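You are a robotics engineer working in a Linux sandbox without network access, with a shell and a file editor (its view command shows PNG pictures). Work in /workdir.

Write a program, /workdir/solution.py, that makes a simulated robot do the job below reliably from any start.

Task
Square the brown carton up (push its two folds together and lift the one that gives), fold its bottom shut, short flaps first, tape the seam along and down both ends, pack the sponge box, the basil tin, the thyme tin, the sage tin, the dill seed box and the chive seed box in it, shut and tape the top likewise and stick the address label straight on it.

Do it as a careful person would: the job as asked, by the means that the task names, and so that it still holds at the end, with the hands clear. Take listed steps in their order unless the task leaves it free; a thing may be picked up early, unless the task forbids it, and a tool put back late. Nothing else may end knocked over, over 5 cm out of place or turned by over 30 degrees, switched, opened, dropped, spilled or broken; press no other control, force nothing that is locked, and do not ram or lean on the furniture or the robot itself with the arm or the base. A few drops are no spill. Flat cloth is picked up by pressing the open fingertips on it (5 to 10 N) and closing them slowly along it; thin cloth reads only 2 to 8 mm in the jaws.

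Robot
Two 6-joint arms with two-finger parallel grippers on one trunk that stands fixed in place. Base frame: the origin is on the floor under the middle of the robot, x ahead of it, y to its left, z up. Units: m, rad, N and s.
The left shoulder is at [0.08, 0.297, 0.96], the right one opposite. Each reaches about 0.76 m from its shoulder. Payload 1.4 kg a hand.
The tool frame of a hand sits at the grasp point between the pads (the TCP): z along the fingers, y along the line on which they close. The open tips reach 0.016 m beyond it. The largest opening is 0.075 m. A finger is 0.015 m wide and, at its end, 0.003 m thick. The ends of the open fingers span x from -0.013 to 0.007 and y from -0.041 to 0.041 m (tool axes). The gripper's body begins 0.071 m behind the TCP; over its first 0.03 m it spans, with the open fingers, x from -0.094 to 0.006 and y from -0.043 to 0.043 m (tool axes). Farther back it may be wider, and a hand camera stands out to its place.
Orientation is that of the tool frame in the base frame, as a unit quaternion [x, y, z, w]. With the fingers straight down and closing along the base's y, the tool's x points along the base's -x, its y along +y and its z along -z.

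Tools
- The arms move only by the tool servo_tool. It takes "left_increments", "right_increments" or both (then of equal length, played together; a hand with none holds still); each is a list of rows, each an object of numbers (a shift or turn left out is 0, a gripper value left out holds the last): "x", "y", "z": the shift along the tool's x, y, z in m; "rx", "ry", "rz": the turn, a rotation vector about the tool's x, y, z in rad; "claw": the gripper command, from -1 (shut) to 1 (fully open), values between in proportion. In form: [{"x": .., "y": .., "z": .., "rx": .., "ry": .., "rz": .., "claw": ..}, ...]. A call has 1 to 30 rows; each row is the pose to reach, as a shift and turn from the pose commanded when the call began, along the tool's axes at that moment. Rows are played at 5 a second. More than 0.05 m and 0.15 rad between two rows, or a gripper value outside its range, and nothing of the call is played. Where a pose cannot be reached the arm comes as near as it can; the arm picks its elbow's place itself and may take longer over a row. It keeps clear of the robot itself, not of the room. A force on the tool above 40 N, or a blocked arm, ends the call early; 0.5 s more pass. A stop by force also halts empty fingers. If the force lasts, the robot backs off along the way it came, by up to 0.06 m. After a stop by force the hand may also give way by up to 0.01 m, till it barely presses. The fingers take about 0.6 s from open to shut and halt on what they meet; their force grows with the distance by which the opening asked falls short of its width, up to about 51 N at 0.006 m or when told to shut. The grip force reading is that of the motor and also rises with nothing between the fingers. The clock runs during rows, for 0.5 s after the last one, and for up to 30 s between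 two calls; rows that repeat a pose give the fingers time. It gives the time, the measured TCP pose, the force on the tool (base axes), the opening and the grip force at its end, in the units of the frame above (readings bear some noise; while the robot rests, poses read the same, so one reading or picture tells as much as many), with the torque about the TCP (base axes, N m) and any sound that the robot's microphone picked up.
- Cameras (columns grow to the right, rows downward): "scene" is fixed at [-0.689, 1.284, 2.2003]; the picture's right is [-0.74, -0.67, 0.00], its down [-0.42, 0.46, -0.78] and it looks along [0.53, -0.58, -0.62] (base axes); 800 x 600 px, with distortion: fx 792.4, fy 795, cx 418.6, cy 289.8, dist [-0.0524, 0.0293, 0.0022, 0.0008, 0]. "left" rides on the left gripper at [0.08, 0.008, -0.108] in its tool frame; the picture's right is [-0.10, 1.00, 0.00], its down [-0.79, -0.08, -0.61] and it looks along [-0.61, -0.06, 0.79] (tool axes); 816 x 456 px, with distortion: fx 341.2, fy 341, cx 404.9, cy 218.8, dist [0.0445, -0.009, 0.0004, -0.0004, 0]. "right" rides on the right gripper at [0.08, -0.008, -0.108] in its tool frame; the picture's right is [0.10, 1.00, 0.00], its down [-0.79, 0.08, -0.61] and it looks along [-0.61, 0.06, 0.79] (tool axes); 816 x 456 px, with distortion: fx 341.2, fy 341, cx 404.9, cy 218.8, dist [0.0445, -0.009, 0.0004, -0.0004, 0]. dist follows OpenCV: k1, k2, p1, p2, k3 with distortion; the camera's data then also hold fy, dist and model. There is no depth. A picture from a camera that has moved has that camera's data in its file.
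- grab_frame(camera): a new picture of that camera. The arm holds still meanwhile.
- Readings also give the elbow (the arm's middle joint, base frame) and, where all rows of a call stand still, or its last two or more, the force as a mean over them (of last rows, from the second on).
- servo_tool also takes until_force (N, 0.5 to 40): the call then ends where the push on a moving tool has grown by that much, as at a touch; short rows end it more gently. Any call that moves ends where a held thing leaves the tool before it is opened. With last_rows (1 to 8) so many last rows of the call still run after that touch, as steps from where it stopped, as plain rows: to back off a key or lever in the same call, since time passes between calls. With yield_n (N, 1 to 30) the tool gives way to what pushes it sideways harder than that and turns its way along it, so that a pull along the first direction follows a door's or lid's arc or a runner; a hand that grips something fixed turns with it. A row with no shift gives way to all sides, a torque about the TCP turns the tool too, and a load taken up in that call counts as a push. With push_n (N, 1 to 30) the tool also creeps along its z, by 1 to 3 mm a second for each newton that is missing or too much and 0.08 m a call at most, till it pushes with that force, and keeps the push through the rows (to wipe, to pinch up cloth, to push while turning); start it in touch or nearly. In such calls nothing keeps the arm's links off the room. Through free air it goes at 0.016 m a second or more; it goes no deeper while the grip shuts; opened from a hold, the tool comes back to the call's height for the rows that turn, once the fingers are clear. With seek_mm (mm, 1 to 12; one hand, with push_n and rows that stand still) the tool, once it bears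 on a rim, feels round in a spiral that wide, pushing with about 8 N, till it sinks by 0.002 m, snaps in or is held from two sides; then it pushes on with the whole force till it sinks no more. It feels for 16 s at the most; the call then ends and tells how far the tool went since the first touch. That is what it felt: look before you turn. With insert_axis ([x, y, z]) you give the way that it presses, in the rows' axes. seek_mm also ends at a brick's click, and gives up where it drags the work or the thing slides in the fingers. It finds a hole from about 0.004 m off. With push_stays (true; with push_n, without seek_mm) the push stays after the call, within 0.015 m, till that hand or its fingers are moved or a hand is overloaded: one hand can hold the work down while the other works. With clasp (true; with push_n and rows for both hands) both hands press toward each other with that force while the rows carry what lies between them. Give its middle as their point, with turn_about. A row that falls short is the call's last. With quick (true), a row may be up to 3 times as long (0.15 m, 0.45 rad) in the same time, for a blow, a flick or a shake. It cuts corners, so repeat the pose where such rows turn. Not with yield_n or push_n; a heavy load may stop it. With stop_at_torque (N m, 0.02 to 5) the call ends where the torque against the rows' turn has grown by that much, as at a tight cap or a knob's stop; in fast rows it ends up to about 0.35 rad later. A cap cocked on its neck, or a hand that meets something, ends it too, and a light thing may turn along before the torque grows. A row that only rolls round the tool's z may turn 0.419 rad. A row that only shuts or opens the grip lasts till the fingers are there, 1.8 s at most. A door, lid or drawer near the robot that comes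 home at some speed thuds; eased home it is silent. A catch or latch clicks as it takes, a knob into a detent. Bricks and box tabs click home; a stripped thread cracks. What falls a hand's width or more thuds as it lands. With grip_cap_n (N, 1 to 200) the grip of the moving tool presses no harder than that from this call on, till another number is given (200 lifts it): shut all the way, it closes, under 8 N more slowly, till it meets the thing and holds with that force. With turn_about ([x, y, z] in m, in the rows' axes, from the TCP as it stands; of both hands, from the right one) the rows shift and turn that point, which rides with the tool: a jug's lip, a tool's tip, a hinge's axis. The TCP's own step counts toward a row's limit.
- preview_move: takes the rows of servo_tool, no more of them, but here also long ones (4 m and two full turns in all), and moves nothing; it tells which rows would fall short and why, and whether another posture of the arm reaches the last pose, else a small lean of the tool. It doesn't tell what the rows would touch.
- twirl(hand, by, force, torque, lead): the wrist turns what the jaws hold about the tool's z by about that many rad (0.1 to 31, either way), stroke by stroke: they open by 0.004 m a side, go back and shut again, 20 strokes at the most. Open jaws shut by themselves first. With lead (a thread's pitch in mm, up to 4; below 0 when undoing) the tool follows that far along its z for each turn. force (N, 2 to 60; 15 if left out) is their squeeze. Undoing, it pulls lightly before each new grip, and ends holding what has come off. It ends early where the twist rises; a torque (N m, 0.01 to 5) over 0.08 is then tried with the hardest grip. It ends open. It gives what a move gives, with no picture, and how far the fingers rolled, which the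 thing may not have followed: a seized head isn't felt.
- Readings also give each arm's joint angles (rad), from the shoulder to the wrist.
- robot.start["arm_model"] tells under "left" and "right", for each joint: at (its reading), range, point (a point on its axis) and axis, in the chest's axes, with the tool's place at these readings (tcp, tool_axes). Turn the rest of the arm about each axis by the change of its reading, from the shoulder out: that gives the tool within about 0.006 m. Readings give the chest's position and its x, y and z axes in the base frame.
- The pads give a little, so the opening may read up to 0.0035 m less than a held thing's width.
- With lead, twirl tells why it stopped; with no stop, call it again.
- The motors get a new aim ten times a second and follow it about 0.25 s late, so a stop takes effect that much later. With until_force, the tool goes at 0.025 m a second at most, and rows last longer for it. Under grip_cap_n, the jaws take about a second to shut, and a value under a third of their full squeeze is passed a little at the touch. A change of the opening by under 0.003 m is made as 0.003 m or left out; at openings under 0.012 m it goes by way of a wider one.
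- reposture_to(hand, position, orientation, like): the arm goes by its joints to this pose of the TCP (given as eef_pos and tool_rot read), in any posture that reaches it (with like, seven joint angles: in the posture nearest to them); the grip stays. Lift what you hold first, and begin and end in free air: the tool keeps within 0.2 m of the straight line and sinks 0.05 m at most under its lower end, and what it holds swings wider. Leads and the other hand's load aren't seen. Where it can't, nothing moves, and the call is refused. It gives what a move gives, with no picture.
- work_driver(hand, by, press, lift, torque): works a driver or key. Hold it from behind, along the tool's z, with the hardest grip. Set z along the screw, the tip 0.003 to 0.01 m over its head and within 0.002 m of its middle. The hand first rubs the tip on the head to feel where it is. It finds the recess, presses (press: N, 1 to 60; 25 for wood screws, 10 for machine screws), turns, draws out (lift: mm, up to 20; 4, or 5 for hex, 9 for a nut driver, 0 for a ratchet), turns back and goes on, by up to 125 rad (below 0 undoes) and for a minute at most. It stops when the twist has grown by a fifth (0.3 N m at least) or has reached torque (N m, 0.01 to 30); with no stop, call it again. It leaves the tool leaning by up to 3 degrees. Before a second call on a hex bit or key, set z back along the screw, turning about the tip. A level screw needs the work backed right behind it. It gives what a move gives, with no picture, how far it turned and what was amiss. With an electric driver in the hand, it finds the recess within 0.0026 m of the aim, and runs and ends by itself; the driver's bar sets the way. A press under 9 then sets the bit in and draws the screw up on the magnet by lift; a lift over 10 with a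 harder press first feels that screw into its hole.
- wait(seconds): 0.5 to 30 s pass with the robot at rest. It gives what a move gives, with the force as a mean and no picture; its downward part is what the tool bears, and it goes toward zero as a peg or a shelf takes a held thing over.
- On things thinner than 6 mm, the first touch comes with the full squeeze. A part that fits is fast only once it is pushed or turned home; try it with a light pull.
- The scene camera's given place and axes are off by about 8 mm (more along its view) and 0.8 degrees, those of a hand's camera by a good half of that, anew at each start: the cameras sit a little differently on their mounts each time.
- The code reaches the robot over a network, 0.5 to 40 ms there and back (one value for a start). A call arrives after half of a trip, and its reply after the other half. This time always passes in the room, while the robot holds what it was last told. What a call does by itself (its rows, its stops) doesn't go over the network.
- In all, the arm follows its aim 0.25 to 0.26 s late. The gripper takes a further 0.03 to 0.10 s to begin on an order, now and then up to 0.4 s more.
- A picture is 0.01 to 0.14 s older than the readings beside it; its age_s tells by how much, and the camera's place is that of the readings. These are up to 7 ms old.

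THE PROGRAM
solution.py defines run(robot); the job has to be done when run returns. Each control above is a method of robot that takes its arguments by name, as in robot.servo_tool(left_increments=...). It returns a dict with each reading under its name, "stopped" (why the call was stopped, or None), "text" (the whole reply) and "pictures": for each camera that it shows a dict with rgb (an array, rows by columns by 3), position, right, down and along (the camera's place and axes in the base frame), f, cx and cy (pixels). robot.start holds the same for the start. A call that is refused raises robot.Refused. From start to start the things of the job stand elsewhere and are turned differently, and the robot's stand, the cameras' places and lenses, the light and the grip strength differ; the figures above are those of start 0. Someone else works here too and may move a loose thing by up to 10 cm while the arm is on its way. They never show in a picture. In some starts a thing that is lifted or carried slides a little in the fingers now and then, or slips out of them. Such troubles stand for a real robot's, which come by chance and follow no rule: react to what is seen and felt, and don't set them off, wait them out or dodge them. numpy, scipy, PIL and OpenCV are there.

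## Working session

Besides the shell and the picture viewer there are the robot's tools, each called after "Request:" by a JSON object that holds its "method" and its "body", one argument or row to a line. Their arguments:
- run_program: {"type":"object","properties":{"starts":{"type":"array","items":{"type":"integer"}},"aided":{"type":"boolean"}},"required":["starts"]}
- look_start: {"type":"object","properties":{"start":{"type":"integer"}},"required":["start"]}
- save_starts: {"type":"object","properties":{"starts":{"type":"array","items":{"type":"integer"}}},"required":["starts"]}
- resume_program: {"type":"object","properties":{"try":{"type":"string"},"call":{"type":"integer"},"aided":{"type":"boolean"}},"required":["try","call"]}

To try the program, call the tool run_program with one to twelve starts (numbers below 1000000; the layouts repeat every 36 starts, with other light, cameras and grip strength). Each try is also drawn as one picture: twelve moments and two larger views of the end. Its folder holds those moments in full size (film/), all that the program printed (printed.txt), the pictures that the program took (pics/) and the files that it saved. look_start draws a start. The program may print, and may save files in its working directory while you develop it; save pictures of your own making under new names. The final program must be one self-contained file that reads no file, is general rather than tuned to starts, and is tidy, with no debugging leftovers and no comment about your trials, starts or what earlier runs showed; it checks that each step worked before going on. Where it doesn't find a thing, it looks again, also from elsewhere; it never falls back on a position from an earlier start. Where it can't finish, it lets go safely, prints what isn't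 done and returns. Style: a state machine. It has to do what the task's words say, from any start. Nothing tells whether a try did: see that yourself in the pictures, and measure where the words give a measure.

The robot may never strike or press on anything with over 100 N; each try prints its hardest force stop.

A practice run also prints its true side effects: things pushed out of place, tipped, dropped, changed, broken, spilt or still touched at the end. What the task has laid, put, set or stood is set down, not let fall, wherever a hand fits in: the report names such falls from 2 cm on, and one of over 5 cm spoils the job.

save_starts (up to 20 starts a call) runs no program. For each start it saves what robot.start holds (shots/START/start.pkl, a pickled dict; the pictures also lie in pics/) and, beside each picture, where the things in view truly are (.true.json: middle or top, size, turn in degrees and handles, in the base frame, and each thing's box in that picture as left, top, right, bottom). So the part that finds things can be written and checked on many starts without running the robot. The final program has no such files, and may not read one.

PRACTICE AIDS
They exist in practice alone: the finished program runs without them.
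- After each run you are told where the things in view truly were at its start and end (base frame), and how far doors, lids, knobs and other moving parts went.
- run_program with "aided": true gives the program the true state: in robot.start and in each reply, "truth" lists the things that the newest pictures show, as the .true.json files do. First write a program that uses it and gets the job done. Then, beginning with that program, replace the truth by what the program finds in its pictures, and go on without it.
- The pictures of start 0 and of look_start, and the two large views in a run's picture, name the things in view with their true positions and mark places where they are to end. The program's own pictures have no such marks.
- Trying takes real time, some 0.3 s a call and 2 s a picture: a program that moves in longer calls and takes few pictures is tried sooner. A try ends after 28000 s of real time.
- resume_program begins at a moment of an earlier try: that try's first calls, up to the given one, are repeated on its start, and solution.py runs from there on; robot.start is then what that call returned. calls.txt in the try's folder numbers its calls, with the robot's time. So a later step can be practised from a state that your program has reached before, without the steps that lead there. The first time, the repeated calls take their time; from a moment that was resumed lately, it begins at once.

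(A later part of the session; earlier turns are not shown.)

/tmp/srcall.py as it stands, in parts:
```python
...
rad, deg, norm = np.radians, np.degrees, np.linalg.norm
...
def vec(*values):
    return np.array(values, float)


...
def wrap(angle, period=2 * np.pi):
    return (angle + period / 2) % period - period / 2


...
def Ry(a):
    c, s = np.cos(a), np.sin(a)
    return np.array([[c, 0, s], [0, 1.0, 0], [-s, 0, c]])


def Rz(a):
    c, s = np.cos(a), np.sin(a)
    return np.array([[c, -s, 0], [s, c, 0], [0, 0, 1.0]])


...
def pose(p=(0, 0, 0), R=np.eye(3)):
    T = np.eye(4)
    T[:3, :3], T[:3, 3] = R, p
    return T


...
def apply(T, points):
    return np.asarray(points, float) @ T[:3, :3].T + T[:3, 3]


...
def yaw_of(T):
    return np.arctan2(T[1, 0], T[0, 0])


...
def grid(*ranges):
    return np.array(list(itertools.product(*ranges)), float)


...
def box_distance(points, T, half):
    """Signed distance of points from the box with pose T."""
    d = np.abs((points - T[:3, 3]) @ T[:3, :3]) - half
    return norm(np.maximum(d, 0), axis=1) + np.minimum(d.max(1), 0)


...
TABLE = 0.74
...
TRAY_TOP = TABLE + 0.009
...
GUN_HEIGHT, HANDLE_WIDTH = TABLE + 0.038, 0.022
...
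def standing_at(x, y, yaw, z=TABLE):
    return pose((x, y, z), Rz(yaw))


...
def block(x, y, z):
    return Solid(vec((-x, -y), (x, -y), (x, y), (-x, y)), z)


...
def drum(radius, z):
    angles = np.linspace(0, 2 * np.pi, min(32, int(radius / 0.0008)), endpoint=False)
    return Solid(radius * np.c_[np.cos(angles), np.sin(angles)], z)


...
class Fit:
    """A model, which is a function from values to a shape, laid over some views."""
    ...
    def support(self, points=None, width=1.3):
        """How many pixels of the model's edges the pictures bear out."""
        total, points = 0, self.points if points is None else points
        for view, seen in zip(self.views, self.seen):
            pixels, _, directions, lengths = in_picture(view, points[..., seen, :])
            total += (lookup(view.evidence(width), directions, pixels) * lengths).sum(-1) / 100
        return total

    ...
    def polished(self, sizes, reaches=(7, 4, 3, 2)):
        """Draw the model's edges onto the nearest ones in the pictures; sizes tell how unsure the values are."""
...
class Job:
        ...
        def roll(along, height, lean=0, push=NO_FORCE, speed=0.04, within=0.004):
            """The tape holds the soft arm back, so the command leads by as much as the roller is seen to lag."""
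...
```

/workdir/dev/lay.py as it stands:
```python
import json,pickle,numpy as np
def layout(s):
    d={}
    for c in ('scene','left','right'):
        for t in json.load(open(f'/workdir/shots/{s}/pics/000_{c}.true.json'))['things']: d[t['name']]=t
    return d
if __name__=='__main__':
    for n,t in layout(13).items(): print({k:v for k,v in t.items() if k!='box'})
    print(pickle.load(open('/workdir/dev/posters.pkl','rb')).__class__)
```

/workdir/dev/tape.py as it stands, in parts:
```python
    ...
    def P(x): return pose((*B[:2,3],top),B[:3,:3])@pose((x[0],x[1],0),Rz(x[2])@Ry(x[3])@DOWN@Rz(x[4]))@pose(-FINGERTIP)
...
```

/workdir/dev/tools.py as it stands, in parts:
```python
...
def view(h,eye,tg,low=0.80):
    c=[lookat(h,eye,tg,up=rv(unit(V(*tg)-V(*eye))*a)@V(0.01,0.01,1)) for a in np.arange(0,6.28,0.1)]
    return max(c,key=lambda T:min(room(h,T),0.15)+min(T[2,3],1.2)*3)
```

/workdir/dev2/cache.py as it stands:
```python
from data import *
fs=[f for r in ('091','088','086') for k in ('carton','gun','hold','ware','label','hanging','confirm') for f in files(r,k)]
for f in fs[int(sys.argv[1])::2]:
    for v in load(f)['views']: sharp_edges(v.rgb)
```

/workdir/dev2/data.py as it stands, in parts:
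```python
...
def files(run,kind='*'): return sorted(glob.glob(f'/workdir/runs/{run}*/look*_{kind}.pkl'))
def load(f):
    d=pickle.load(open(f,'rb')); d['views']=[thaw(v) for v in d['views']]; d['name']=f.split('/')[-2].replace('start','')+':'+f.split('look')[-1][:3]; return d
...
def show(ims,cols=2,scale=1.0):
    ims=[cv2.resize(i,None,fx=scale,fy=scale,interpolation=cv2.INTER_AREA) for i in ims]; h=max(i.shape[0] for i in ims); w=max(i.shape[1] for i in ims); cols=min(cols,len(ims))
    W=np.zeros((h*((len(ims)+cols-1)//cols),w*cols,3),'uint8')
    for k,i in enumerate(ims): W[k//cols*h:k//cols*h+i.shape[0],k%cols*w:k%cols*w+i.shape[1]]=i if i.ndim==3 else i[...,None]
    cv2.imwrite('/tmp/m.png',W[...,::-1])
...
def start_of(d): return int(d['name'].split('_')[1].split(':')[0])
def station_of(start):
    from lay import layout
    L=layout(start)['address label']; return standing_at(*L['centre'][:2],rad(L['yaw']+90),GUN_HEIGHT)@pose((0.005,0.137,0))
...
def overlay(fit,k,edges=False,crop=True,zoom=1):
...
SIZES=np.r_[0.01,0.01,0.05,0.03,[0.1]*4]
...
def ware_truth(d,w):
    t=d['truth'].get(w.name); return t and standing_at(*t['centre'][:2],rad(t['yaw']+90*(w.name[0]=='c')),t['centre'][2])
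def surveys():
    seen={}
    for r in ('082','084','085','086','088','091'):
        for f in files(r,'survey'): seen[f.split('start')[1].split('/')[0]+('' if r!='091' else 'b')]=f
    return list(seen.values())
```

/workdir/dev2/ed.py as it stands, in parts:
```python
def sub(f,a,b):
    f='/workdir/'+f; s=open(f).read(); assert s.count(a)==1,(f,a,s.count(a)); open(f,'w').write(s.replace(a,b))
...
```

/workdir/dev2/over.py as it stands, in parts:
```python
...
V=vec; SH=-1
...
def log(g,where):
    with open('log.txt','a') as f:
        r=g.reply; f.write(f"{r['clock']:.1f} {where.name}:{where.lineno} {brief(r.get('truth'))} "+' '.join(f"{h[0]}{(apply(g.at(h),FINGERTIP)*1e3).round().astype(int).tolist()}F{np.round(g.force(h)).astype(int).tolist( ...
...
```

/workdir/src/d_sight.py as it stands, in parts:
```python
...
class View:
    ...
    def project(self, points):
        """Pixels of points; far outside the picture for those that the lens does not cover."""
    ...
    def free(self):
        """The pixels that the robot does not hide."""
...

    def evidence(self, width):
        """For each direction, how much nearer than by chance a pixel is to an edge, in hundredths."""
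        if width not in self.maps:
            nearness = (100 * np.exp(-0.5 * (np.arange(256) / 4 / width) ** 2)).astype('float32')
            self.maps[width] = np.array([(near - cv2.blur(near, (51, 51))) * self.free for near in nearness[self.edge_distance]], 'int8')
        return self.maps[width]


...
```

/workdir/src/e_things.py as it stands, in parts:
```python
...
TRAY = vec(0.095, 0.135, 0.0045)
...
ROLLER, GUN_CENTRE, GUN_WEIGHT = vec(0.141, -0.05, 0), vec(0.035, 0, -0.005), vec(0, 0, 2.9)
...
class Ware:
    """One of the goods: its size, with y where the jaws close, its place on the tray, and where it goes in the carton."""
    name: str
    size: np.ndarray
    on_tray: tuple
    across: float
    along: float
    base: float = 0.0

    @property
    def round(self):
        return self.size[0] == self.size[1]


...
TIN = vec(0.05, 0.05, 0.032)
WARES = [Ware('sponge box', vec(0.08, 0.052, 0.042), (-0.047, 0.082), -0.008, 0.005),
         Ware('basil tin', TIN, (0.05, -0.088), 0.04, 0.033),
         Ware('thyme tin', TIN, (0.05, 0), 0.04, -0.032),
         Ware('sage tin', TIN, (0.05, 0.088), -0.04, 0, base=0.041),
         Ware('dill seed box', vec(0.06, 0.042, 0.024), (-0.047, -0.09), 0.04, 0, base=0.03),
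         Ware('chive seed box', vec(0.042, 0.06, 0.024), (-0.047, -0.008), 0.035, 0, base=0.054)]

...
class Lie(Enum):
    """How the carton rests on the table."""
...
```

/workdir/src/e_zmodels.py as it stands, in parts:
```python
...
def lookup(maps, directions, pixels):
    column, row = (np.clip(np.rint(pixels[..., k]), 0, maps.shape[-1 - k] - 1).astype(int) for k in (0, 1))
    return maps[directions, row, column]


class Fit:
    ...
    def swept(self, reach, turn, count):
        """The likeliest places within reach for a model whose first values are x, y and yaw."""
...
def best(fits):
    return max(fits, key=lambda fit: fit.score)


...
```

View /tmp/m.png

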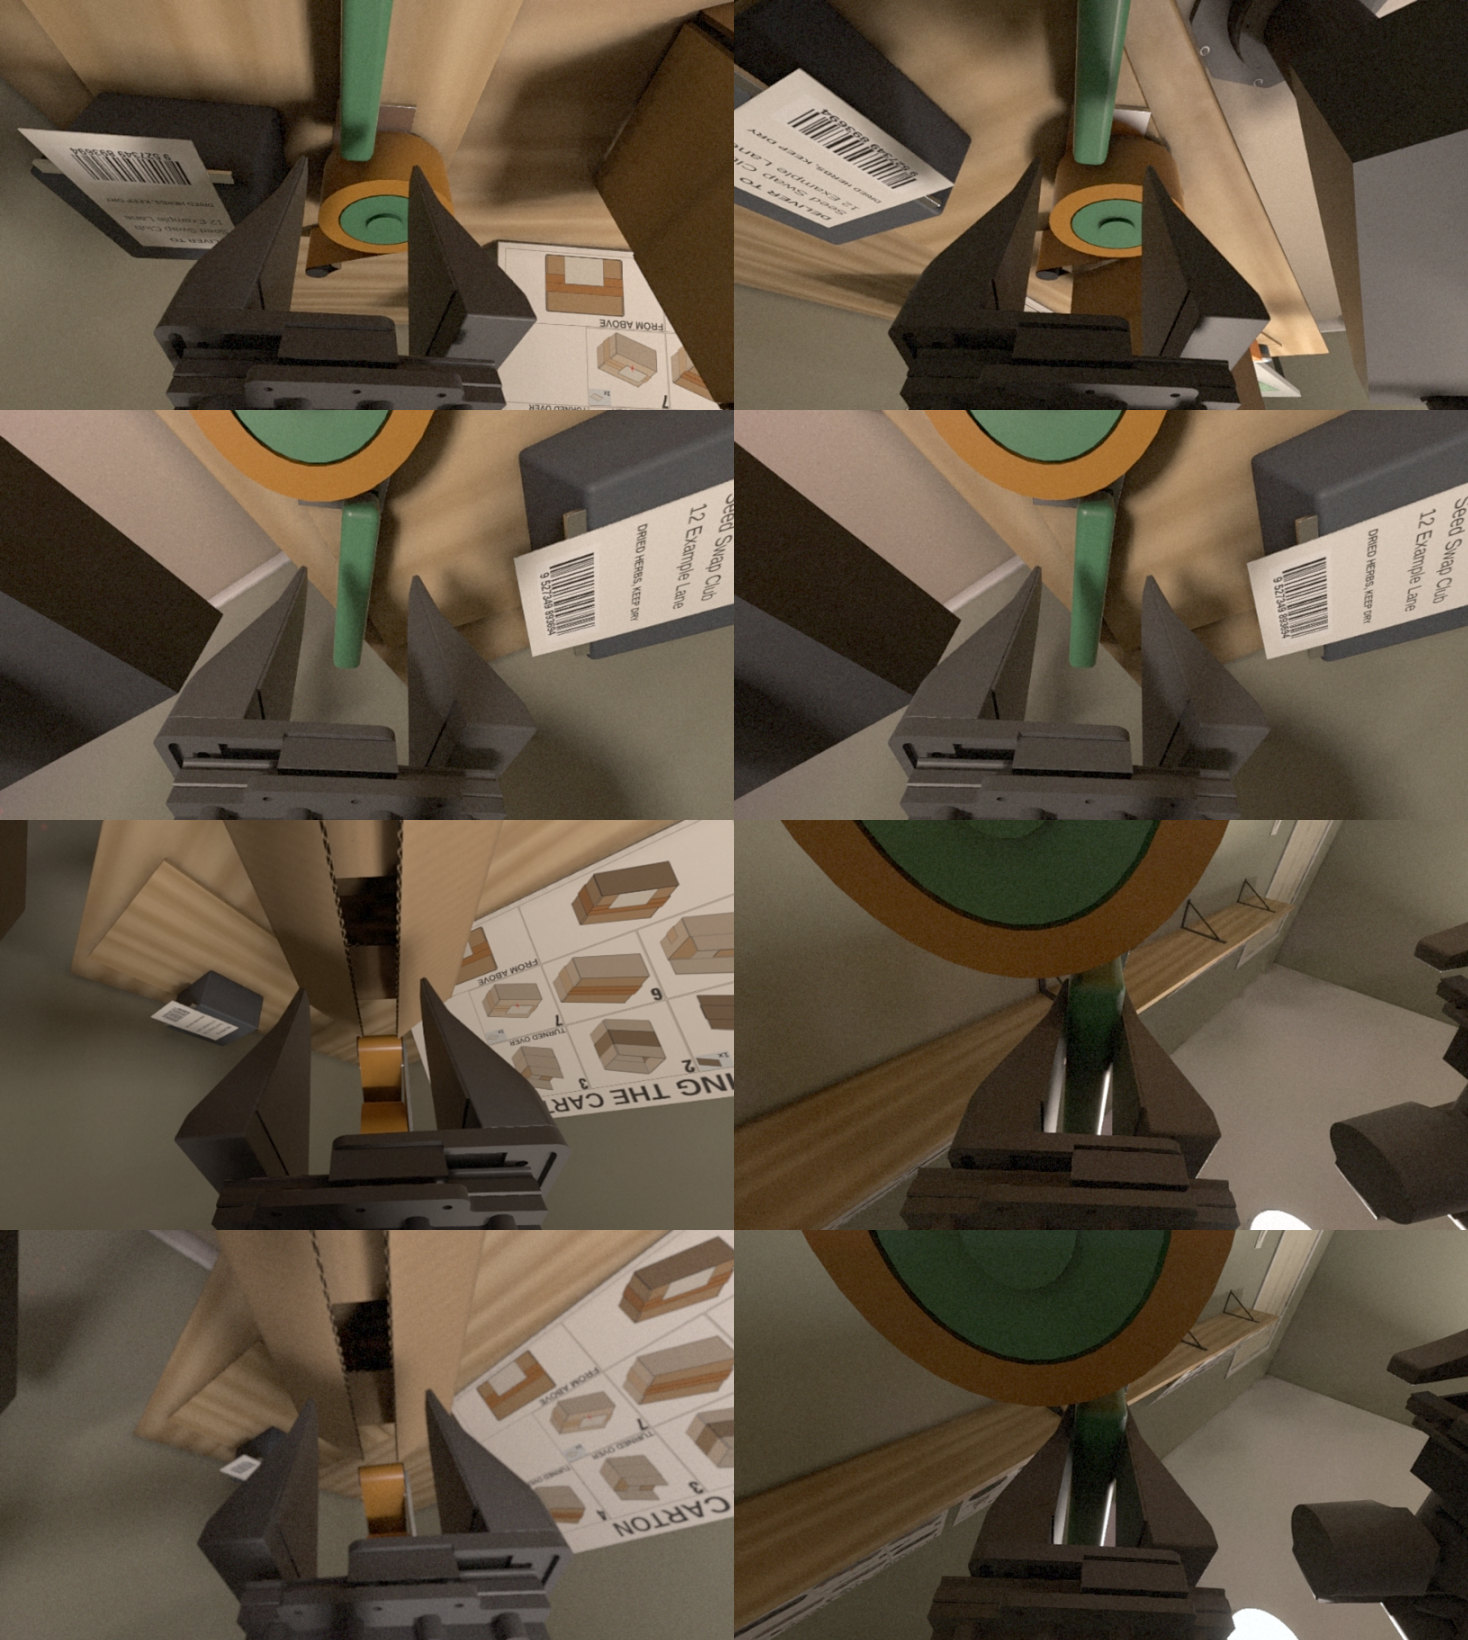

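```bash
cd /workdir; cat > /tmp/a.py <<'E'
from data import *
data=[]
for f in files('091','gun')[::2]+files('086','gun')[::3]:
    d=load(f); t=d['truth']['green tape gun']
    if t['tilt']<3 and 'green tape gun' in d['fresh']: data.append((np.r_[t['centre'][:2],rad(t['yaw'])],d['views']))
for f in surveys()[:8]:
    d=load(f); G=station_of(start_of(d)); data.append((np.r_[G[:2,3],yaw_of(G)],d['views'][5:8]))
print(len(data))
def mk(p):
    parts=[(drum(p[2],0.024),pose((p[0],p[1],p[3]-0.024))),(drum(p[4],0.002),pose((p[0],p[1],p[5]-0.002))),
           (block((p[7]-p[6])/2,p[9],p[10]),pose(((p[6]+p[7])/2,p[8],p[11])))]
    return lambda v:[(s,standing_at(*v,GUN_HEIGHT)@T) for s,T in parts]
p=np.array([0.04,0.012,0.055,0.024,0.036,0.025,-0.153,-0.03,-0.017,0.011,0.017,0.0])
fits=[Fit(mk(p),v,vs) for v,vs in data]; vals=[v for v,_ in data]
for it in range(3):
    for i in range(len(p)):
        only=slice(0,2) if i<6 else slice(2,3)
        def sc(x):
            q=p.copy(); q[i]=x; m=mk(q); return sum(Fit(m,v,vs,only).support(width=2) for v,(_,vs) in zip(vals,data))
        xs=p[i]+np.array([-2,-1,0,1,2])*(0.002,0.001,0.0005)[it]; p[i]=max(xs,key=sc)
    fits=[Fit(mk(p),v,vs).polished((0.005,0.005,0.03)) for v,(_,vs) in zip(vals,data)]; vals=[f.values for f in fits]
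    e=np.array([np.r_[(Rz(-v[2])@np.r_[f.values[:2]-v[:2],0])[:2]*1e3,deg(f.values[2]-v[2]),f.share] for f,(v,_) in zip(fits,data)])
    print(p,e.mean(0),e.std(0),flush=True)
show([overlay(f,0) for f in fits[:6]+fits[-3:]],3)
E
time dev2/py /tmp/a.py
```

```text
27
[ 0.036  0.01   0.057  0.02   0.038  0.025 -0.157 -0.03  -0.017  0.009  0.015  0.   ] [-0.305   0.9859  0.0021  0.3757] [2.0548 1.3941 0.6556 0.049 ]
[ 0.036  0.01   0.056  0.02   0.038  0.024 -0.155 -0.028 -0.017  0.01   0.014  0.   ] [-0.9762  1.1496  0.0224  0.5112] [2.2697 1.7092 0.4503 0.0797]
[ 0.0355  0.01    0.055   0.02    0.0375  0.0235 -0.154  -0.0275 -0.017   0.0105  0.0135  0.    ] [-1.6884  0.6731 -0.0754  0.5893] [2.3412 1.7128 0.4164 0.0906]
real	1m0.812s
user	0m39.958s
sys	0m0.808s
```

View /tmp/m.png

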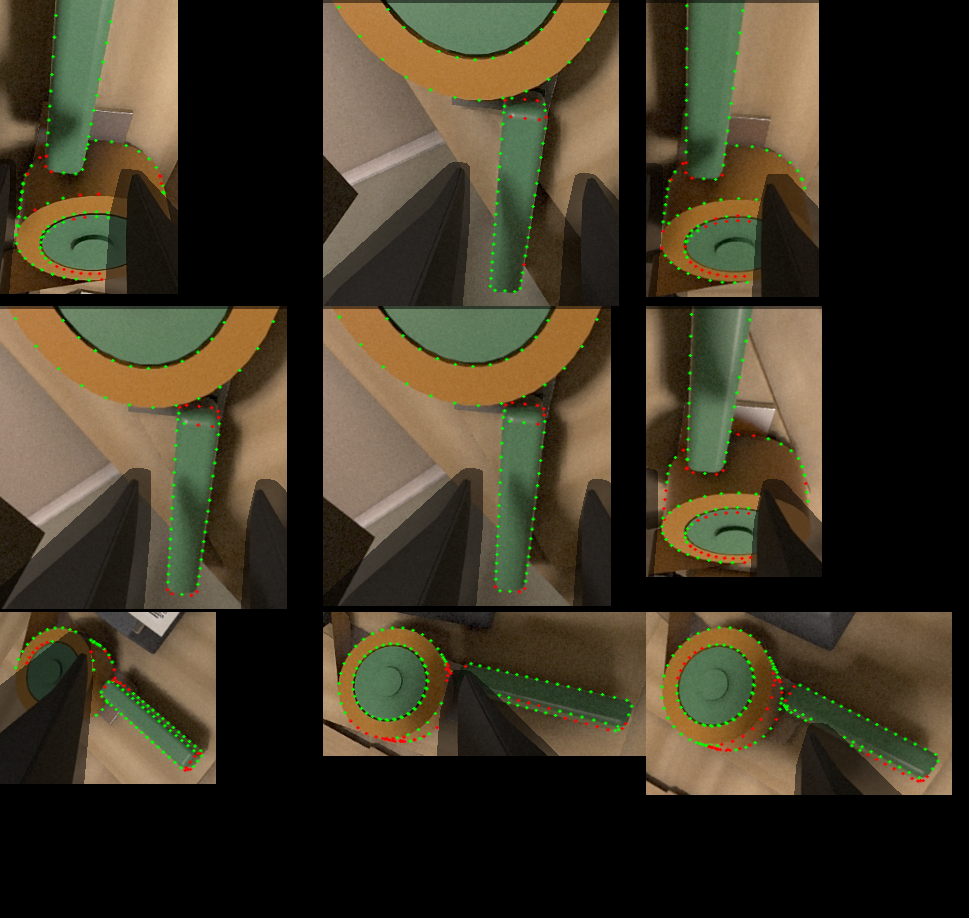

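```bash
cd /workdir; cat dev2/ed.py; cat > /tmp/e.py <<'E'
from ed import *
sub('src/d_sight.py','''    def evidence(self, width):''','''    def likeness(self, tint):
        """How like a tint, which is the logarithms of red and blue over green, each pixel is."""
        if tint not in self.maps:
            tones = np.log(cv2.blur(self.rgb, (3, 3)).astype('float32') + 12)
            misses = ((tones[..., ::2] - tones[..., 1:2] - np.float32(tint)) ** 2).sum(-1)
            self.maps[tint] = (100 * np.exp(-0.5 * misses / (0.07 + 0.12 * norm(vec(*tint) - (0.1, -0.1))) ** 2) * self.free).astype('int8')
        return self.maps[tint]

    def evidence(self, width):''')
sub('src/e_things.py','''    name: str
    size: np.ndarray''','''    name: str
    tint: tuple
    size: np.ndarray''')
sub('src/e_things.py',"its size, with y where the jaws close, its place on the tray, and where it goes in the carton.","its size has y where the jaws close; then come its place on the tray and where it goes in the carton.")
for n,t in (('sponge box','(0.62, -0.8)'),('basil tin','(-0.18, -0.52)'),('thyme tin','(0.28, 0.2)'),('sage tin','(-0.1, 0.1)'),('dill seed box','(0.3, -1.1)'),('chive seed box','(0.53, -0.03)')):
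    sub('src/e_things.py',f"Ware('{n}', ",f"Ware('{n}', {t}, ")
open('src/e_zmodels.py','a').write('''


def standing(parts):
    """The model of a rigid thing on the table, from x, y, yaw and how much higher than its due it seems to be."""
    return lambda values: [(solid, standing_at(*values[:3], TABLE + values[3]) @ T) for solid, T in parts]


def spotted(views, spots, middle, reach, yaws=(0,), count=1):
    """The likeliest x, y and yaw near a middle for a thing that has spots, each given as its tint and its place over the table."""
    cell = 0.004
    steps = np.arange(-1, 1, cell / (reach + 0.13)) * (reach + 0.13)
    cells, scores = grid(steps + middle[0], steps + middle[1], [TABLE]), 0
    for tint, place in spots:
        pixels = [view.project(cells + Z * place[2]) for view in views]
        votes = sum(lookup(view.likeness(tint)[None], 0, at) / 100 for view, at in zip(views, pixels))
        sights = sum(lookup(view.free[None], 0, at) for view, at in zip(views, pixels))
        votes = np.sqrt(cv2.GaussianBlur((votes / (sights + 0.3)).reshape(len(steps), -1), (0, 0), 0.014 / cell))
        scores += np.array([np.roll(votes, -np.rint(Rz(yaw) @ place / cell).astype(int)[:2], (0, 1)) for yaw in yaws])
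    scores *= np.hypot(*np.meshgrid(steps, steps)) < reach
    peaks = np.argwhere(scores == maximum_filter(scores, 7))
    peaks = peaks[np.argsort(-scores[tuple(peaks.T)])[:count]]
    return [vec(middle[0] + steps[i], middle[1] + steps[j], yaws[k]) for k, i, j in peaks if scores[k, i, j] > 0.2 * len(spots)]


GREEN = (-0.41, -0.41)
GUN_PARTS = [(drum(0.055, 0.024), pose((0.034, 0.0105, -0.003))), (drum(0.0375, 0.002), pose((0.034, 0.0105, 0.0215))),
             (block(0.063, 0.0105, 0.0135), pose((-0.0925, -0.0165, 0))), (drum(0.011, 0.024), pose(ROLLER - 0.003 * Z))]
GUN_SPOTS = [(GREEN, vec(0.034, 0.0105, 0.06)), (GREEN, vec(-0.05, -0.017, 0.045)), (GREEN, vec(-0.11, -0.017, 0.045))]
POSTER_PARTS = [(block(0.001, 0.21, 0.15), pose(R=Ry(rad(30))) @ pose(Z * 0.15))]
''')
E
dev2/py /tmp/e.py; cat > /tmp/a.py <<'E'
from data import *
posters=pickle.load(open('/workdir/dev/posters.pkl','rb')); ims=[]
from lay import layout
for f in surveys()[:8]:
    d=load(f); k=start_of(d); V=d['views'][:10]; t0=time.process_time(); m=d['marks']
    high=m[(m[:,2]>TABLE+0.06)&(m[:,0]>0.5)]
    def depths(yaw): return high@Rz(yaw)-np.outer(high[:,2]-TABLE,(np.tan(rad(30)),0,0))
    def flat(yaw): x=depths(yaw)[:,0]; return np.abs(x-np.median(x))<0.004
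    yaw=max(rad(range(-40,41)),key=lambda a:flat(a).sum()); P=depths(yaw)[flat(yaw)]
    foot=Rz(yaw)@vec(np.median(P[:,0]),np.percentile(P[:,1],(2,98)).mean(),0)
    print(k,'poster',len(high),len(P),(np.r_[foot[:2],yaw]-posters[k][:3]).round(3),np.ptp(np.percentile(P[:,1],(2,98))).round(3),end=' ')
    pf=best(x.polished((0.01,0.01,0.03,0.003)) for x in Fit(standing(POSTER_PARTS),[*foot[:2],yaw,0],V).swept(0.04,0.03,3)); print((pf.values[:3]-posters[k][:3]).round(3),round(pf.share,2),round(time.process_time()-t0,1))
    G=station_of(k); s=spotted(V[3:9],GUN_SPOTS,(0.48,-0.3),0.25,rad(range(0,360,10)))[0]
    gm=standing([(a,pose(Z*0.038)@T) for a,T in GUN_PARTS]); gf=best(x.polished((0.01,0.01,0.05,0.002)) for x in Fit(gm,[*s,0],V[3:9]).swept(0.025,0.2,3))
    print('   gun',(s-np.r_[G[:2,3],yaw_of(G)]).round(3),(gf.values-np.r_[G[:2,3],yaw_of(G),0]).round(3),round(gf.share,2),round(time.process_time()-t0,1))
    s=spotted(V,[(w.tint,vec(*w.on_tray,0.009+0.7*w.size[2])) for w in WARES],(0.48,0.37),0.25,rad(range(0,360,5)))[0]; T=standing_at(*s)
    print('   tray',s.round(3),[((apply(T,(*w.on_tray,0))-ware_truth(d,w)[:3,3])[:2]*1e3).round().tolist() for w in WARES if w.name in d['truth']],round(time.process_time()-t0,1))
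    tf=best(x.polished((0.01,0.01,0.05,0.002)) for x in Fit(standing([(block(*TRAY),pose(Z*TRAY[2]))]),[*s,0],V).swept(0.02,0.1,3)); print('    ',(tf.values[:3]-s).round(3),round(tf.share,2))
    t=d['truth']['brown carton']; tr=np.r_[t['centre'][:2],rad(t['yaw']+90)]
    c=Fit(functools.partial(carton_shape,Lie.TUBE),[0.46,0.07,0,rad(2),0,0,0,0],V); fs=[x.polished(SIZES*np.r_[1,1,1,[1e-3]*5]) for x in c.swept(0.18,0.6,6)]
    print('   carton',[((x.values[:3]-tr).round(3).tolist(),round(x.share,2)) for x in fs[:3]],round(time.process_time()-t0,1))
E
time dev2/py /tmp/a.py
```

```text
def sub(f,a,b):
    f='/workdir/'+f; s=open(f).read(); assert s.count(a)==1,(f,a,s.count(a)); open(f,'w').write(s.replace(a,b))
def between(f,a,z,b):
    f='/workdir/'+f; s=open(f).read(); assert s.count(a)==1,(f,a,s.count(a)); i=s.index(a); j=s.index(z,i+1) if z else len(s); open(f,'w').write(s[:i]+b+s[j:])
0 poster 1072 1021 [ 0.009 -0.003  0.144] 0.368 [ 0.007 -0.017  0.14 ] 0.62 5.6
   gun [-0.007 -0.004 -0.052] [-0.001 -0.003 -0.005 -0.003] 0.45 6.0
   tray [0.464 0.274 5.061] [[-30.0, 4.0], [-9.0, -18.0], [-13.0, -4.0], [-16.0, 9.0], [-24.0, -22.0], [-27.0, -10.0]] 7.0
     [ 0.016  0.007 -0.144] 0.41
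   carton [([-0.006, 0.0, 0.004], np.float64(0.61)), ([0.008, 0.065, 0.002], np.float64(0.23)), ([0.071, -0.02, 0.002], np.float64(0.18))] 27.4
2 poster 863 848 [-0.039  0.036  0.047] 0.383 [-0.041  0.03   0.045] 0.7 5.6
   gun [-0.003  0.002  0.017] [-0.002 -0.002 -0.006 -0.003] 0.45 6.0
   tray [0.384 0.338 1.571] [[-19.0, 0.0], [-6.0, -20.0], [-7.0, -9.0], [-7.0, 1.0], [-18.0, -21.0], [-18.0, -11.0]] 7.1
     [0.013 0.012 0.11 ] 0.36
   carton [([-0.003, 0.002, -0.012], np.float64(0.56)), ([0.168, -0.014, 0.009], np.float64(0.28)), ([0.046, -0.003, 0.016], np.float64(0.23))] 27.4
3 poster 961 878 [-0.006  0.011  0.003] 0.363 [-0.013 -0.005  0.014] 0.62 5.6
   gun [-0.007 -0.006 -0.07 ] [-0.003 -0.002 -0.002 -0.005] 0.45 6.1
   tray [0.52  0.358 2.967] [[-39.0, -14.0], [-16.0, -5.0], [-27.0, -3.0], [-39.0, -2.0], [-17.0, -17.0], [-28.0, -15.0]] 7.2
     [0.023 0.009 0.104] 0.52
   carton [([-0.006, -0.0, 0.001], np.float64(0.48)), ([-0.027, -0.147, 0.012], np.float64(0.33)), ([-0.013, -0.041, 0.006], np.float64(0.29))] 27.1
5 poster 957 883 [ 0.014  0.008 -0.002] 0.367 [ 0.013 -0.006  0.007] 0.74 5.8
   gun [-0.003  0.005  0.087] [ 0.001 -0.002  0.001 -0.004] 0.47 6.3
   tray [0.48  0.454 1.134] [[-24.0, -13.0], [-24.0, -20.0], [-23.0, -17.0], [-22.0, -14.0], [-27.0, -19.0], [-26.0, -16.0]] 7.5
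     [0.021 0.017 0.024] 0.45
   carton [([-0.005, 0.0, 0.004], np.float64(0.56)), ([-0.024, -0.057, 0.009], np.float64(0.27)), ([-0.019, -0.042, 0.009], np.float64(0.28))] 28.1
7 poster 1126 1042 [0.018 0.03  0.019] 0.366 [0.012 0.017 0.018] 0.83 5.9
   gun [0.001 0.002 0.017] [ 0.003 -0.001 -0.002 -0.005] 0.47 6.3
   tray [0.404 0.378 4.538] [[-19.0, -23.0], [-16.0, -31.0], [-16.0, -27.0], [-15.0, -24.0], [-20.0, -30.0], [-20.0, -26.0]] 7.4
     [ 0.011  0.026 -0.017] 0.29
   carton [([-0.004, -0.001, 0.01], np.float64(0.54)), ([-0.017, -0.043, 0.013], np.float64(0.3)), ([-0.045, -0.141, 0.014], np.float64(0.3))] 27.4
16 poster 835 784 [-0.029  0.036 -0.016] 0.354 [-0.03   0.016 -0.009] 0.77 5.9
   gun [-0.006  0.001  6.283] [-0.003 -0.003  6.268 -0.003] 0.44 6.2
   tray [0.448 0.362 1.309] [[-23.0, -4.0], [-18.0, -22.0], [-16.0, -15.0], [-14.0, -6.0], [-27.0, -21.0], [-25.0, -13.0]] 7.5
     [0.018 0.013 0.084] 0.34
   carton [([-0.006, -0.001, -0.016], np.float64(0.47)), ([0.041, -0.142, -0.01], np.float64(0.25)), ([0.022, -0.083, -0.009], np.float64(0.2))] 28.3
18 poster 1078 1049 [-0.006  0.018 -0.027] 0.359 [-0.01   0.    -0.025] 0.65 5.6
   gun [-0.003  0.001  0.017] [-0.002 -0.003 -0.015  0.   ] 0.48 6.1
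   tray [0.464 0.294 6.196] [[-19.0, -24.0], [2.0, -16.0], [-8.0, -14.0], [-19.0, -13.0], [0.0, -28.0], [-9.0, -26.0]] 7.2
     [ 0.006  0.019 -0.109] 0.34
   carton [([-0.005, -0.0, 0.001], np.float64(0.57)), ([0.168, 0.003, 0.016], np.float64(0.21)), ([0.032, 0.0, -0.007], np.float64(0.26))] 26.6
19 poster 1033 1023 [-0.001 -0.008  0.004] 0.369 [-0.006 -0.02   0.012] 0.76 5.8
   gun [-0.004 -0.003  6.266] [-0.002 -0.003  6.284 -0.002] 0.44 6.3
   tray [0.412 0.322 1.571] [[-24.0, 10.0], [-13.0, -9.0], [-13.0, 1.0], [-14.0, 11.0], [-23.0, -9.0], [-24.0, 0.0]] 7.3
     [0.015 0.    0.107] 0.46
   carton [([-0.004, -0.0, -0.006], np.float64(0.59)), ([-0.038, 0.003, -0.003], np.float64(0.28)), ([-0.008, -0.056, -0.008], np.float64(0.26))] 23.2
real	5m22.914s
user	3m30.162s
sys	0m9.222s
```

```bash
cd /workdir; ls /tmp/ec | wc -l; ps aux | grep cache.py | wc -l; cat >> src/e_zmodels.py <<'E'


def ware_spot(ware, place=(0, 0), base=TRAY_TOP):
    """The goods are coloured on their sides, so the colour shows best over their feet."""
    return ware.tint, vec(*place, base - TABLE + 0.25 * ware.size[2])


def ware_in(views, ware, near, reach, tray):
    fits = []
    for x, y, _ in spotted(views, [ware_spot(ware)], near, reach, count=2):
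        solid = drum(*ware.size[1:] / 2) if ware.round else block(*ware.size / 2)
        for base in {0.009 * (box_distance(vec((x, y, TRAY_TOP)), tray, TRAY)[0] < rim) for rim in (0.0001, 0.02)}:
            model = standing([(solid, pose(Z * (base + ware.size[2] / 2)))])
            for yaw in [0] if ware.round else rad((0, 45, 90, 135)):
                fits += Fit(model, (x, y, yaw, 0), views).swept(0.022, 0 if ware.round else 0.45, 2)
    return [fit.polished((0.005, 0.005, 0.1, 0.002)) for fit in fits]
E
cat > /tmp/a.py <<'E'
from data import *
ims=[]
for f in files('091','ware')+files('086','ware')[::2]:
    d=load(f); w=[w for w in WARES if w.name==d['ware']][0]; T=ware_truth(d,w); t0=time.process_time()
    fs=sorted(ware_in(d['views'],w,d['guess'][:2,3],0.13,pose((*T[:2,3],TABLE+0.0045))),key=lambda f:-f.score)
    if not fs: print(d['name'],w.name,'none'); continue
    x=fs[0]; far=[g for g in fs if norm(g.values[:2]-x.values[:2])>0.01]
    print(d['name'],w.name[:5],((x.values[:2]-T[:2,3])*1e3).round(1),0 if w.round else round(deg(wrap(x.values[2]-yaw_of(T),np.pi))),round(x.values[3]*1e3,1),'sh %.2f sc %.0f'%(x.share,x.score),'next %.2f %.0f'%(far[0].share,far[0].score) if far else '',round(time.process_time()-t0,1))
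    ims.append(overlay(x,0))
show(ims[:24],8)
E
time dev2/py /tmp/a.py
```

```text
1250
1
091_18:033 spong [-10.    0.1] -1 -6.2 sh 0.41 sc 219 next 0.34 204 0.2
091_18:035 basil [-1.3 -3.5] 0 -6.6 sh 0.43 sc 216 next 0.06 28 0.1
091_18:037 thyme [-0.9 -2.2] 0 3.6 sh 0.21 sc 114 next 0.14 84 0.1
091_18:039 sage  [-0.8 -1.6] 0 -9.4 sh 0.38 sc 188 next 0.00 2 0.1
091_18:041 dill  [-13.   -8.7] 89 -5.5 sh 0.49 sc 235 next 0.45 200 0.1
091_18:043 chive [-2.6 -1. ] -1 -7.6 sh 0.65 sc 315 next 0.25 122 0.1
091_19:031 spong [-3.4  6.6] 0 -2.7 sh 0.36 sc 190 next 0.30 178 0.1
091_19:033 basil [-3.9  0.1] 0 -4.6 sh 0.50 sc 221 next 0.16 74 0.1
091_19:035 thyme [-1.9 -1.1] 0 -4.3 sh 0.47 sc 268 next 0.15 83 0.1
091_19:037 sage  [-7.3 -1.4] 0 -6.2 sh 0.25 sc 130 next 0.07 37 0.1
091_19:039 sage  [-0.3 -1.7] 0 -4.6 sh 0.36 sc 176 next 0.03 13 0.1
091_19:040 sage  [-2.5 -1.9] 0 -2.1 sh 0.28 sc 147 next 0.03 13 0.1
091_19:042 dill  [-1.2 -1.4] 0 -5.1 sh 0.72 sc 318 next 0.32 167 0.1
091_19:044 chive [-2.3  0.5] 0 -5.0 sh 0.76 sc 366 next 0.44 215 0.1
091_3:035 spong [2.7 0.2] -1 -9.2 sh 0.68 sc 330 next 0.41 142 0.1
091_3:037 basil [-1.2  1.6] 0 -5.4 sh 0.44 sc 187 next 0.03 13 0.1
091_3:039 thyme [-3.1 -2.1] 0 -7.1 sh 0.48 sc 241 next 0.17 60 0.1
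091_3:040 thyme [-18.9  -2.8] 0 1.4 sh 0.20 sc 124 next 0.16 87 0.1
091_3:042 sage  [-8.6 -0.7] 0 -7.3 sh 0.43 sc 229 next 0.08 42 0.1
091_3:044 dill  [-52.  -19.4] -86 3.5 sh 0.43 sc 134 next 0.21 81 0.1
091_3:046 chive [-9.3  1.4] 0 -3.3 sh 0.35 sc 168 next 0.35 154 0.1
086_2:037 spong [-1.6  2.2] 0 -2.1 sh 0.60 sc 321 next 0.27 147 0.1
086_2:041 thyme [1.9 1.2] 0 -3.9 sh 0.29 sc 160 next 0.18 106 0.1
086_2:045 dill  [-0.9 -1.9] 0 -4.4 sh 0.69 sc 306 next 0.28 125 0.1
086_5:039 spong [-14.1 -34.2] -1 -2.3 sh 0.39 sc 263 next 0.36 242 0.1
086_5:042 basil [-1.1 -0.9] 0 -4.5 sh 0.52 sc 247 next 0.11 56 0.1
086_5:046 sage  [-2.3 -1.5] 0 -7.6 sh 0.29 sc 142 next 0.19 97 0.1
086_5:050 chive [-1.5 -1.3] -1 -7.6 sh 0.73 sc 353 next 0.37 163 0.1
086_7:035 basil [-5.  -0.1] 0 -1.7 sh 0.48 sc 211 next 0.08 35 0.1
086_7:039 sage  [-3.1 -0.6] 0 -5.9 sh 0.38 sc 192 next 0.07 35 0.1
086_7:043 chive [-4.2 -0.2] 0 -4.8 sh 0.76 sc 366 next 0.47 228 0.1
real	0m4.472s
user	0m4.250s
sys	0m0.182s
```

View /tmp/m.png

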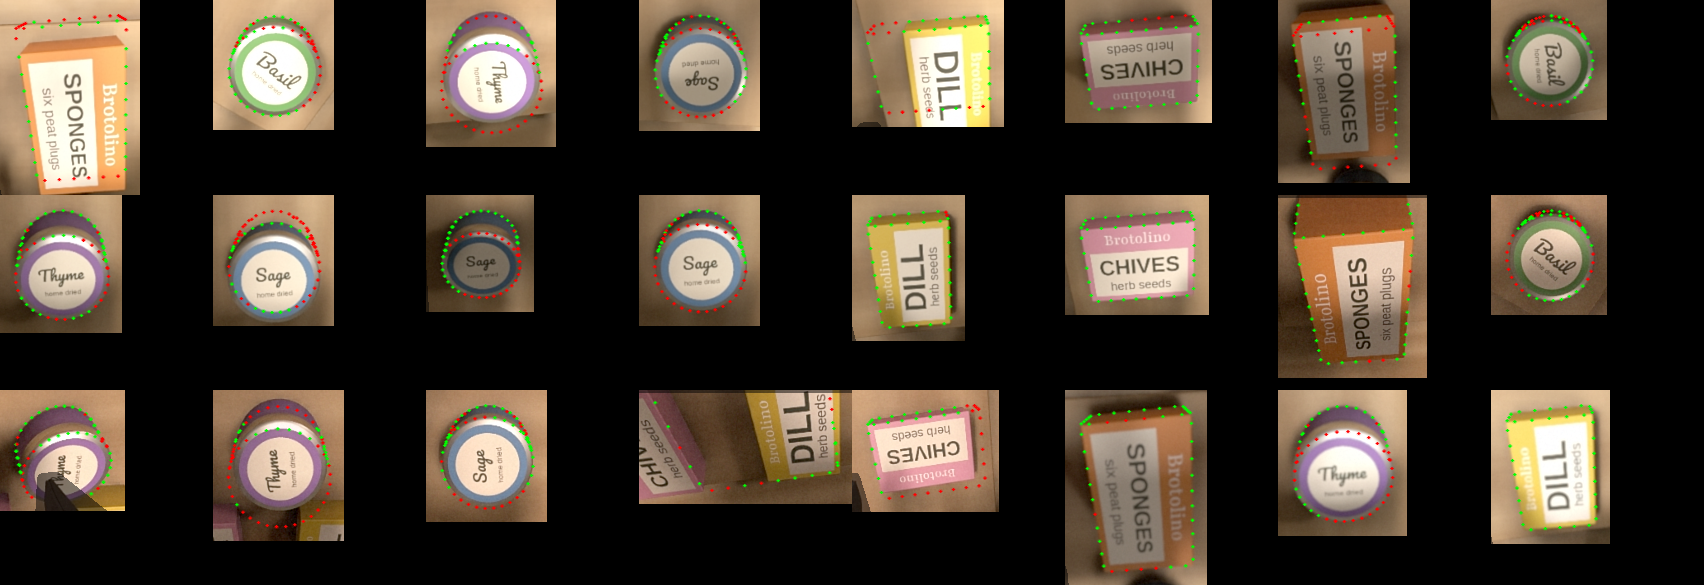

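```bash
cd /workdir; cat > /tmp/a.py <<'E'
from data import *
for f in surveys():
    d=load(f); m=d['marks']; k=start_of(d); low=m[np.abs(m[:,2]-TABLE)<0.03]
    h=np.histogram((low[:,2]-TABLE)*1e3,np.arange(-12,14,2))[0]
    W=[(w,ware_truth(d,w)) for w in WARES if w.name in d['truth']]
    tops=[]
    for w,T in W:
        s=m[(norm(m[:,:2]-T[:2,3],axis=1)<0.017)&(np.abs(m[:,2]-T[2,3]-w.size[2]/2)<0.012)]
        if len(s)>3: tops.append(round((np.median(s[:,2])-T[2,3]-w.size[2]/2)*1e3,1))
    print(d['name'],len(low),h,'tops',np.array(tops),[round(T[2,3]-w.size[2]/2,4) for w,T in W][:2],[(d['errors'][h][6:9]*1e3).round(1).tolist() for h in HANDS])
print(d['truth']['sage tin'],d['truth']['dill seed box'],d['truth']['brown carton'])
E
time dev2/py /tmp/a.py; grep -n "def actual" -A12 src/b_arms.py
```

```text
082_0:001 282 [ 5  9 11  9 10  8  9 28 26 24 12  8] tops [-5.8 -3.2 -4.5 -5.8 -3.2 -4.5] [np.float64(0.749), np.float64(0.749)] [[1.0, 0.5, -0.5], [0.1, -0.4, 0.2]]
086_2:001 256 [ 5  3  4 13  7  7  7 15 19 38 18 10] tops [-1.8 -2.7 -2.  -3.8 -2.8] [np.float64(0.749), np.float64(0.749)] [[1.6, -0.5, 0.4], [-0.7, 0.1, -0.8]]
088_3:001 309 [14 10  9 21 18 24 26 29 24 10  4  7] tops [-8.4 -6.3 -5.6 -5.7 -8.  -8.4] [np.float64(0.749), np.float64(0.749)] [[1.3, -1.0, 0.1], [-0.3, 0.9, -0.3]]
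086_5:001 300 [ 6  8 22  9 14 11 13 16 26 28 14  7] tops [-4.2 -5.8 -5. ] [np.float64(0.749), np.float64(0.749)] [[-0.2, 0.1, -0.7], [1.4, 0.1, 0.5]]
086_7:001 237 [ 7  7  9  9  9 11 13 25 20 29 13  2] tops [-4.6 -2.  -3.  -4.2 -2.5 -3.1] [np.float64(0.749), np.float64(0.749)] [[-1.3, 0.4, 0.6], [2.3, -0.2, -0.8]]
088_16:001 259 [ 7  7 16 11  8  7 10 18 15 25 16 11] tops [-4.  -3.9 -3.6 -6.3 -5.1] [np.float64(0.749), np.float64(0.749)] [[2.3, -0.5, -0.5], [-1.7, 0.6, 0.3]]
088_18:001 249 [ 2  1  7  7  4  6  2  7 22 14 17 10] tops [-6.4 -5.6 -6.7 -7.6 -4.6 -5.5] [np.float64(0.749), np.float64(0.749)] [[1.9, 0.1, -1.4], [-0.8, -0.1, 1.3]]
088_19:001 363 [ 5  4 14 13  4 12  7 10 31 26 25 14] tops [-2.2 -3.7 -2.6 -4.4 -3.3] [np.float64(0.749), np.float64(0.749)] [[0.7, -1.3, 0.3], [0.5, 1.1, -0.5]]
091_16:001 247 [ 4  5  5  9 12  8  8 16 19 20 19  8] tops [-3.7 -4.3 -4.2 -5.8 -5. ] [np.float64(0.749), np.float64(0.749)] [[2.4, -0.3, -0.7], [-1.4, 0.5, 0.4]]
091_18:001 256 [ 1  4  6  7  5  4  1 13 17 17 15 15] tops [-6.3 -5.6 -6.6 -7.3 -4.6 -5.4] [np.float64(0.749), np.float64(0.749)] [[1.9, 0.1, -1.4], [-0.7, -0.4, 1.1]]
091_19:001 345 [ 4  8  4 17  5 10  9 14 20 28 30 19] tops [-2.1 -3.6 -2.5 -4.2 -3. ] [np.float64(0.749), np.float64(0.749)] [[0.8, -1.4, 0.3], [0.6, 1.6, -0.6]]
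091_3:001 298 [10  8 16 20 10 17 36 24 15 13  6  7] tops [-8.3 -6.2 -5.8 -5.9 -9.  -8.7] [np.float64(0.749), np.float64(0.749)] [[1.3, -1.0, 0.0], [-0.3, 0.9, -0.3]]
{'name': 'sage tin', 'centre': [0.494, 0.282, 0.765], 'size': [0.05, 0.05, 0.032], 'yaw': -175.0, 'tilt': 0, 'foot_top_z': [0.749, 0.781]} {'name': 'dill seed box', 'centre': [0.599, 0.455, 0.761], 'size': [0.06, 0.042, 0.024], 'yaw': 175.0, 'tilt': 0, 'foot_top_z': [0.749, 0.773]} {'name': 'brown carton', 'centre': [0.525, 0.048, 0.742], 'size': [0.22, 0.101, 0.004], 'yaw': -98.0, 'tilt': 0, 'foot_top_z': [0.74, 0.743]}
87:def actual(hand, q, errors):
88-    """The tool's pose at readings q, given the joints' errors and the tool's shift in the resting posture."""
89-    return shifted(forward(hand, q + errors[:6] + droop(hand, q)), errors[6:9] - RESTING_LEVERS[hand] @ errors[:6])
90-
91-
92-def pressing(hand, T, force, point=FINGERTIP):
93-    """The pose to command so that the soft arm stands at T while a point of the tool exerts a force."""
94-    q = inverse(hand, T)[0]
95-    bent = q + torques(hand, q, apply(T, point), np.asarray(force, float)) / STIFFNESS
96-    return forward(hand, bent) @ inv(forward(hand, q)) @ T
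97-
98-
99-def reachable(hand, T):
real	0m4.318s
user	0m4.107s
sys	0m0.183s
```

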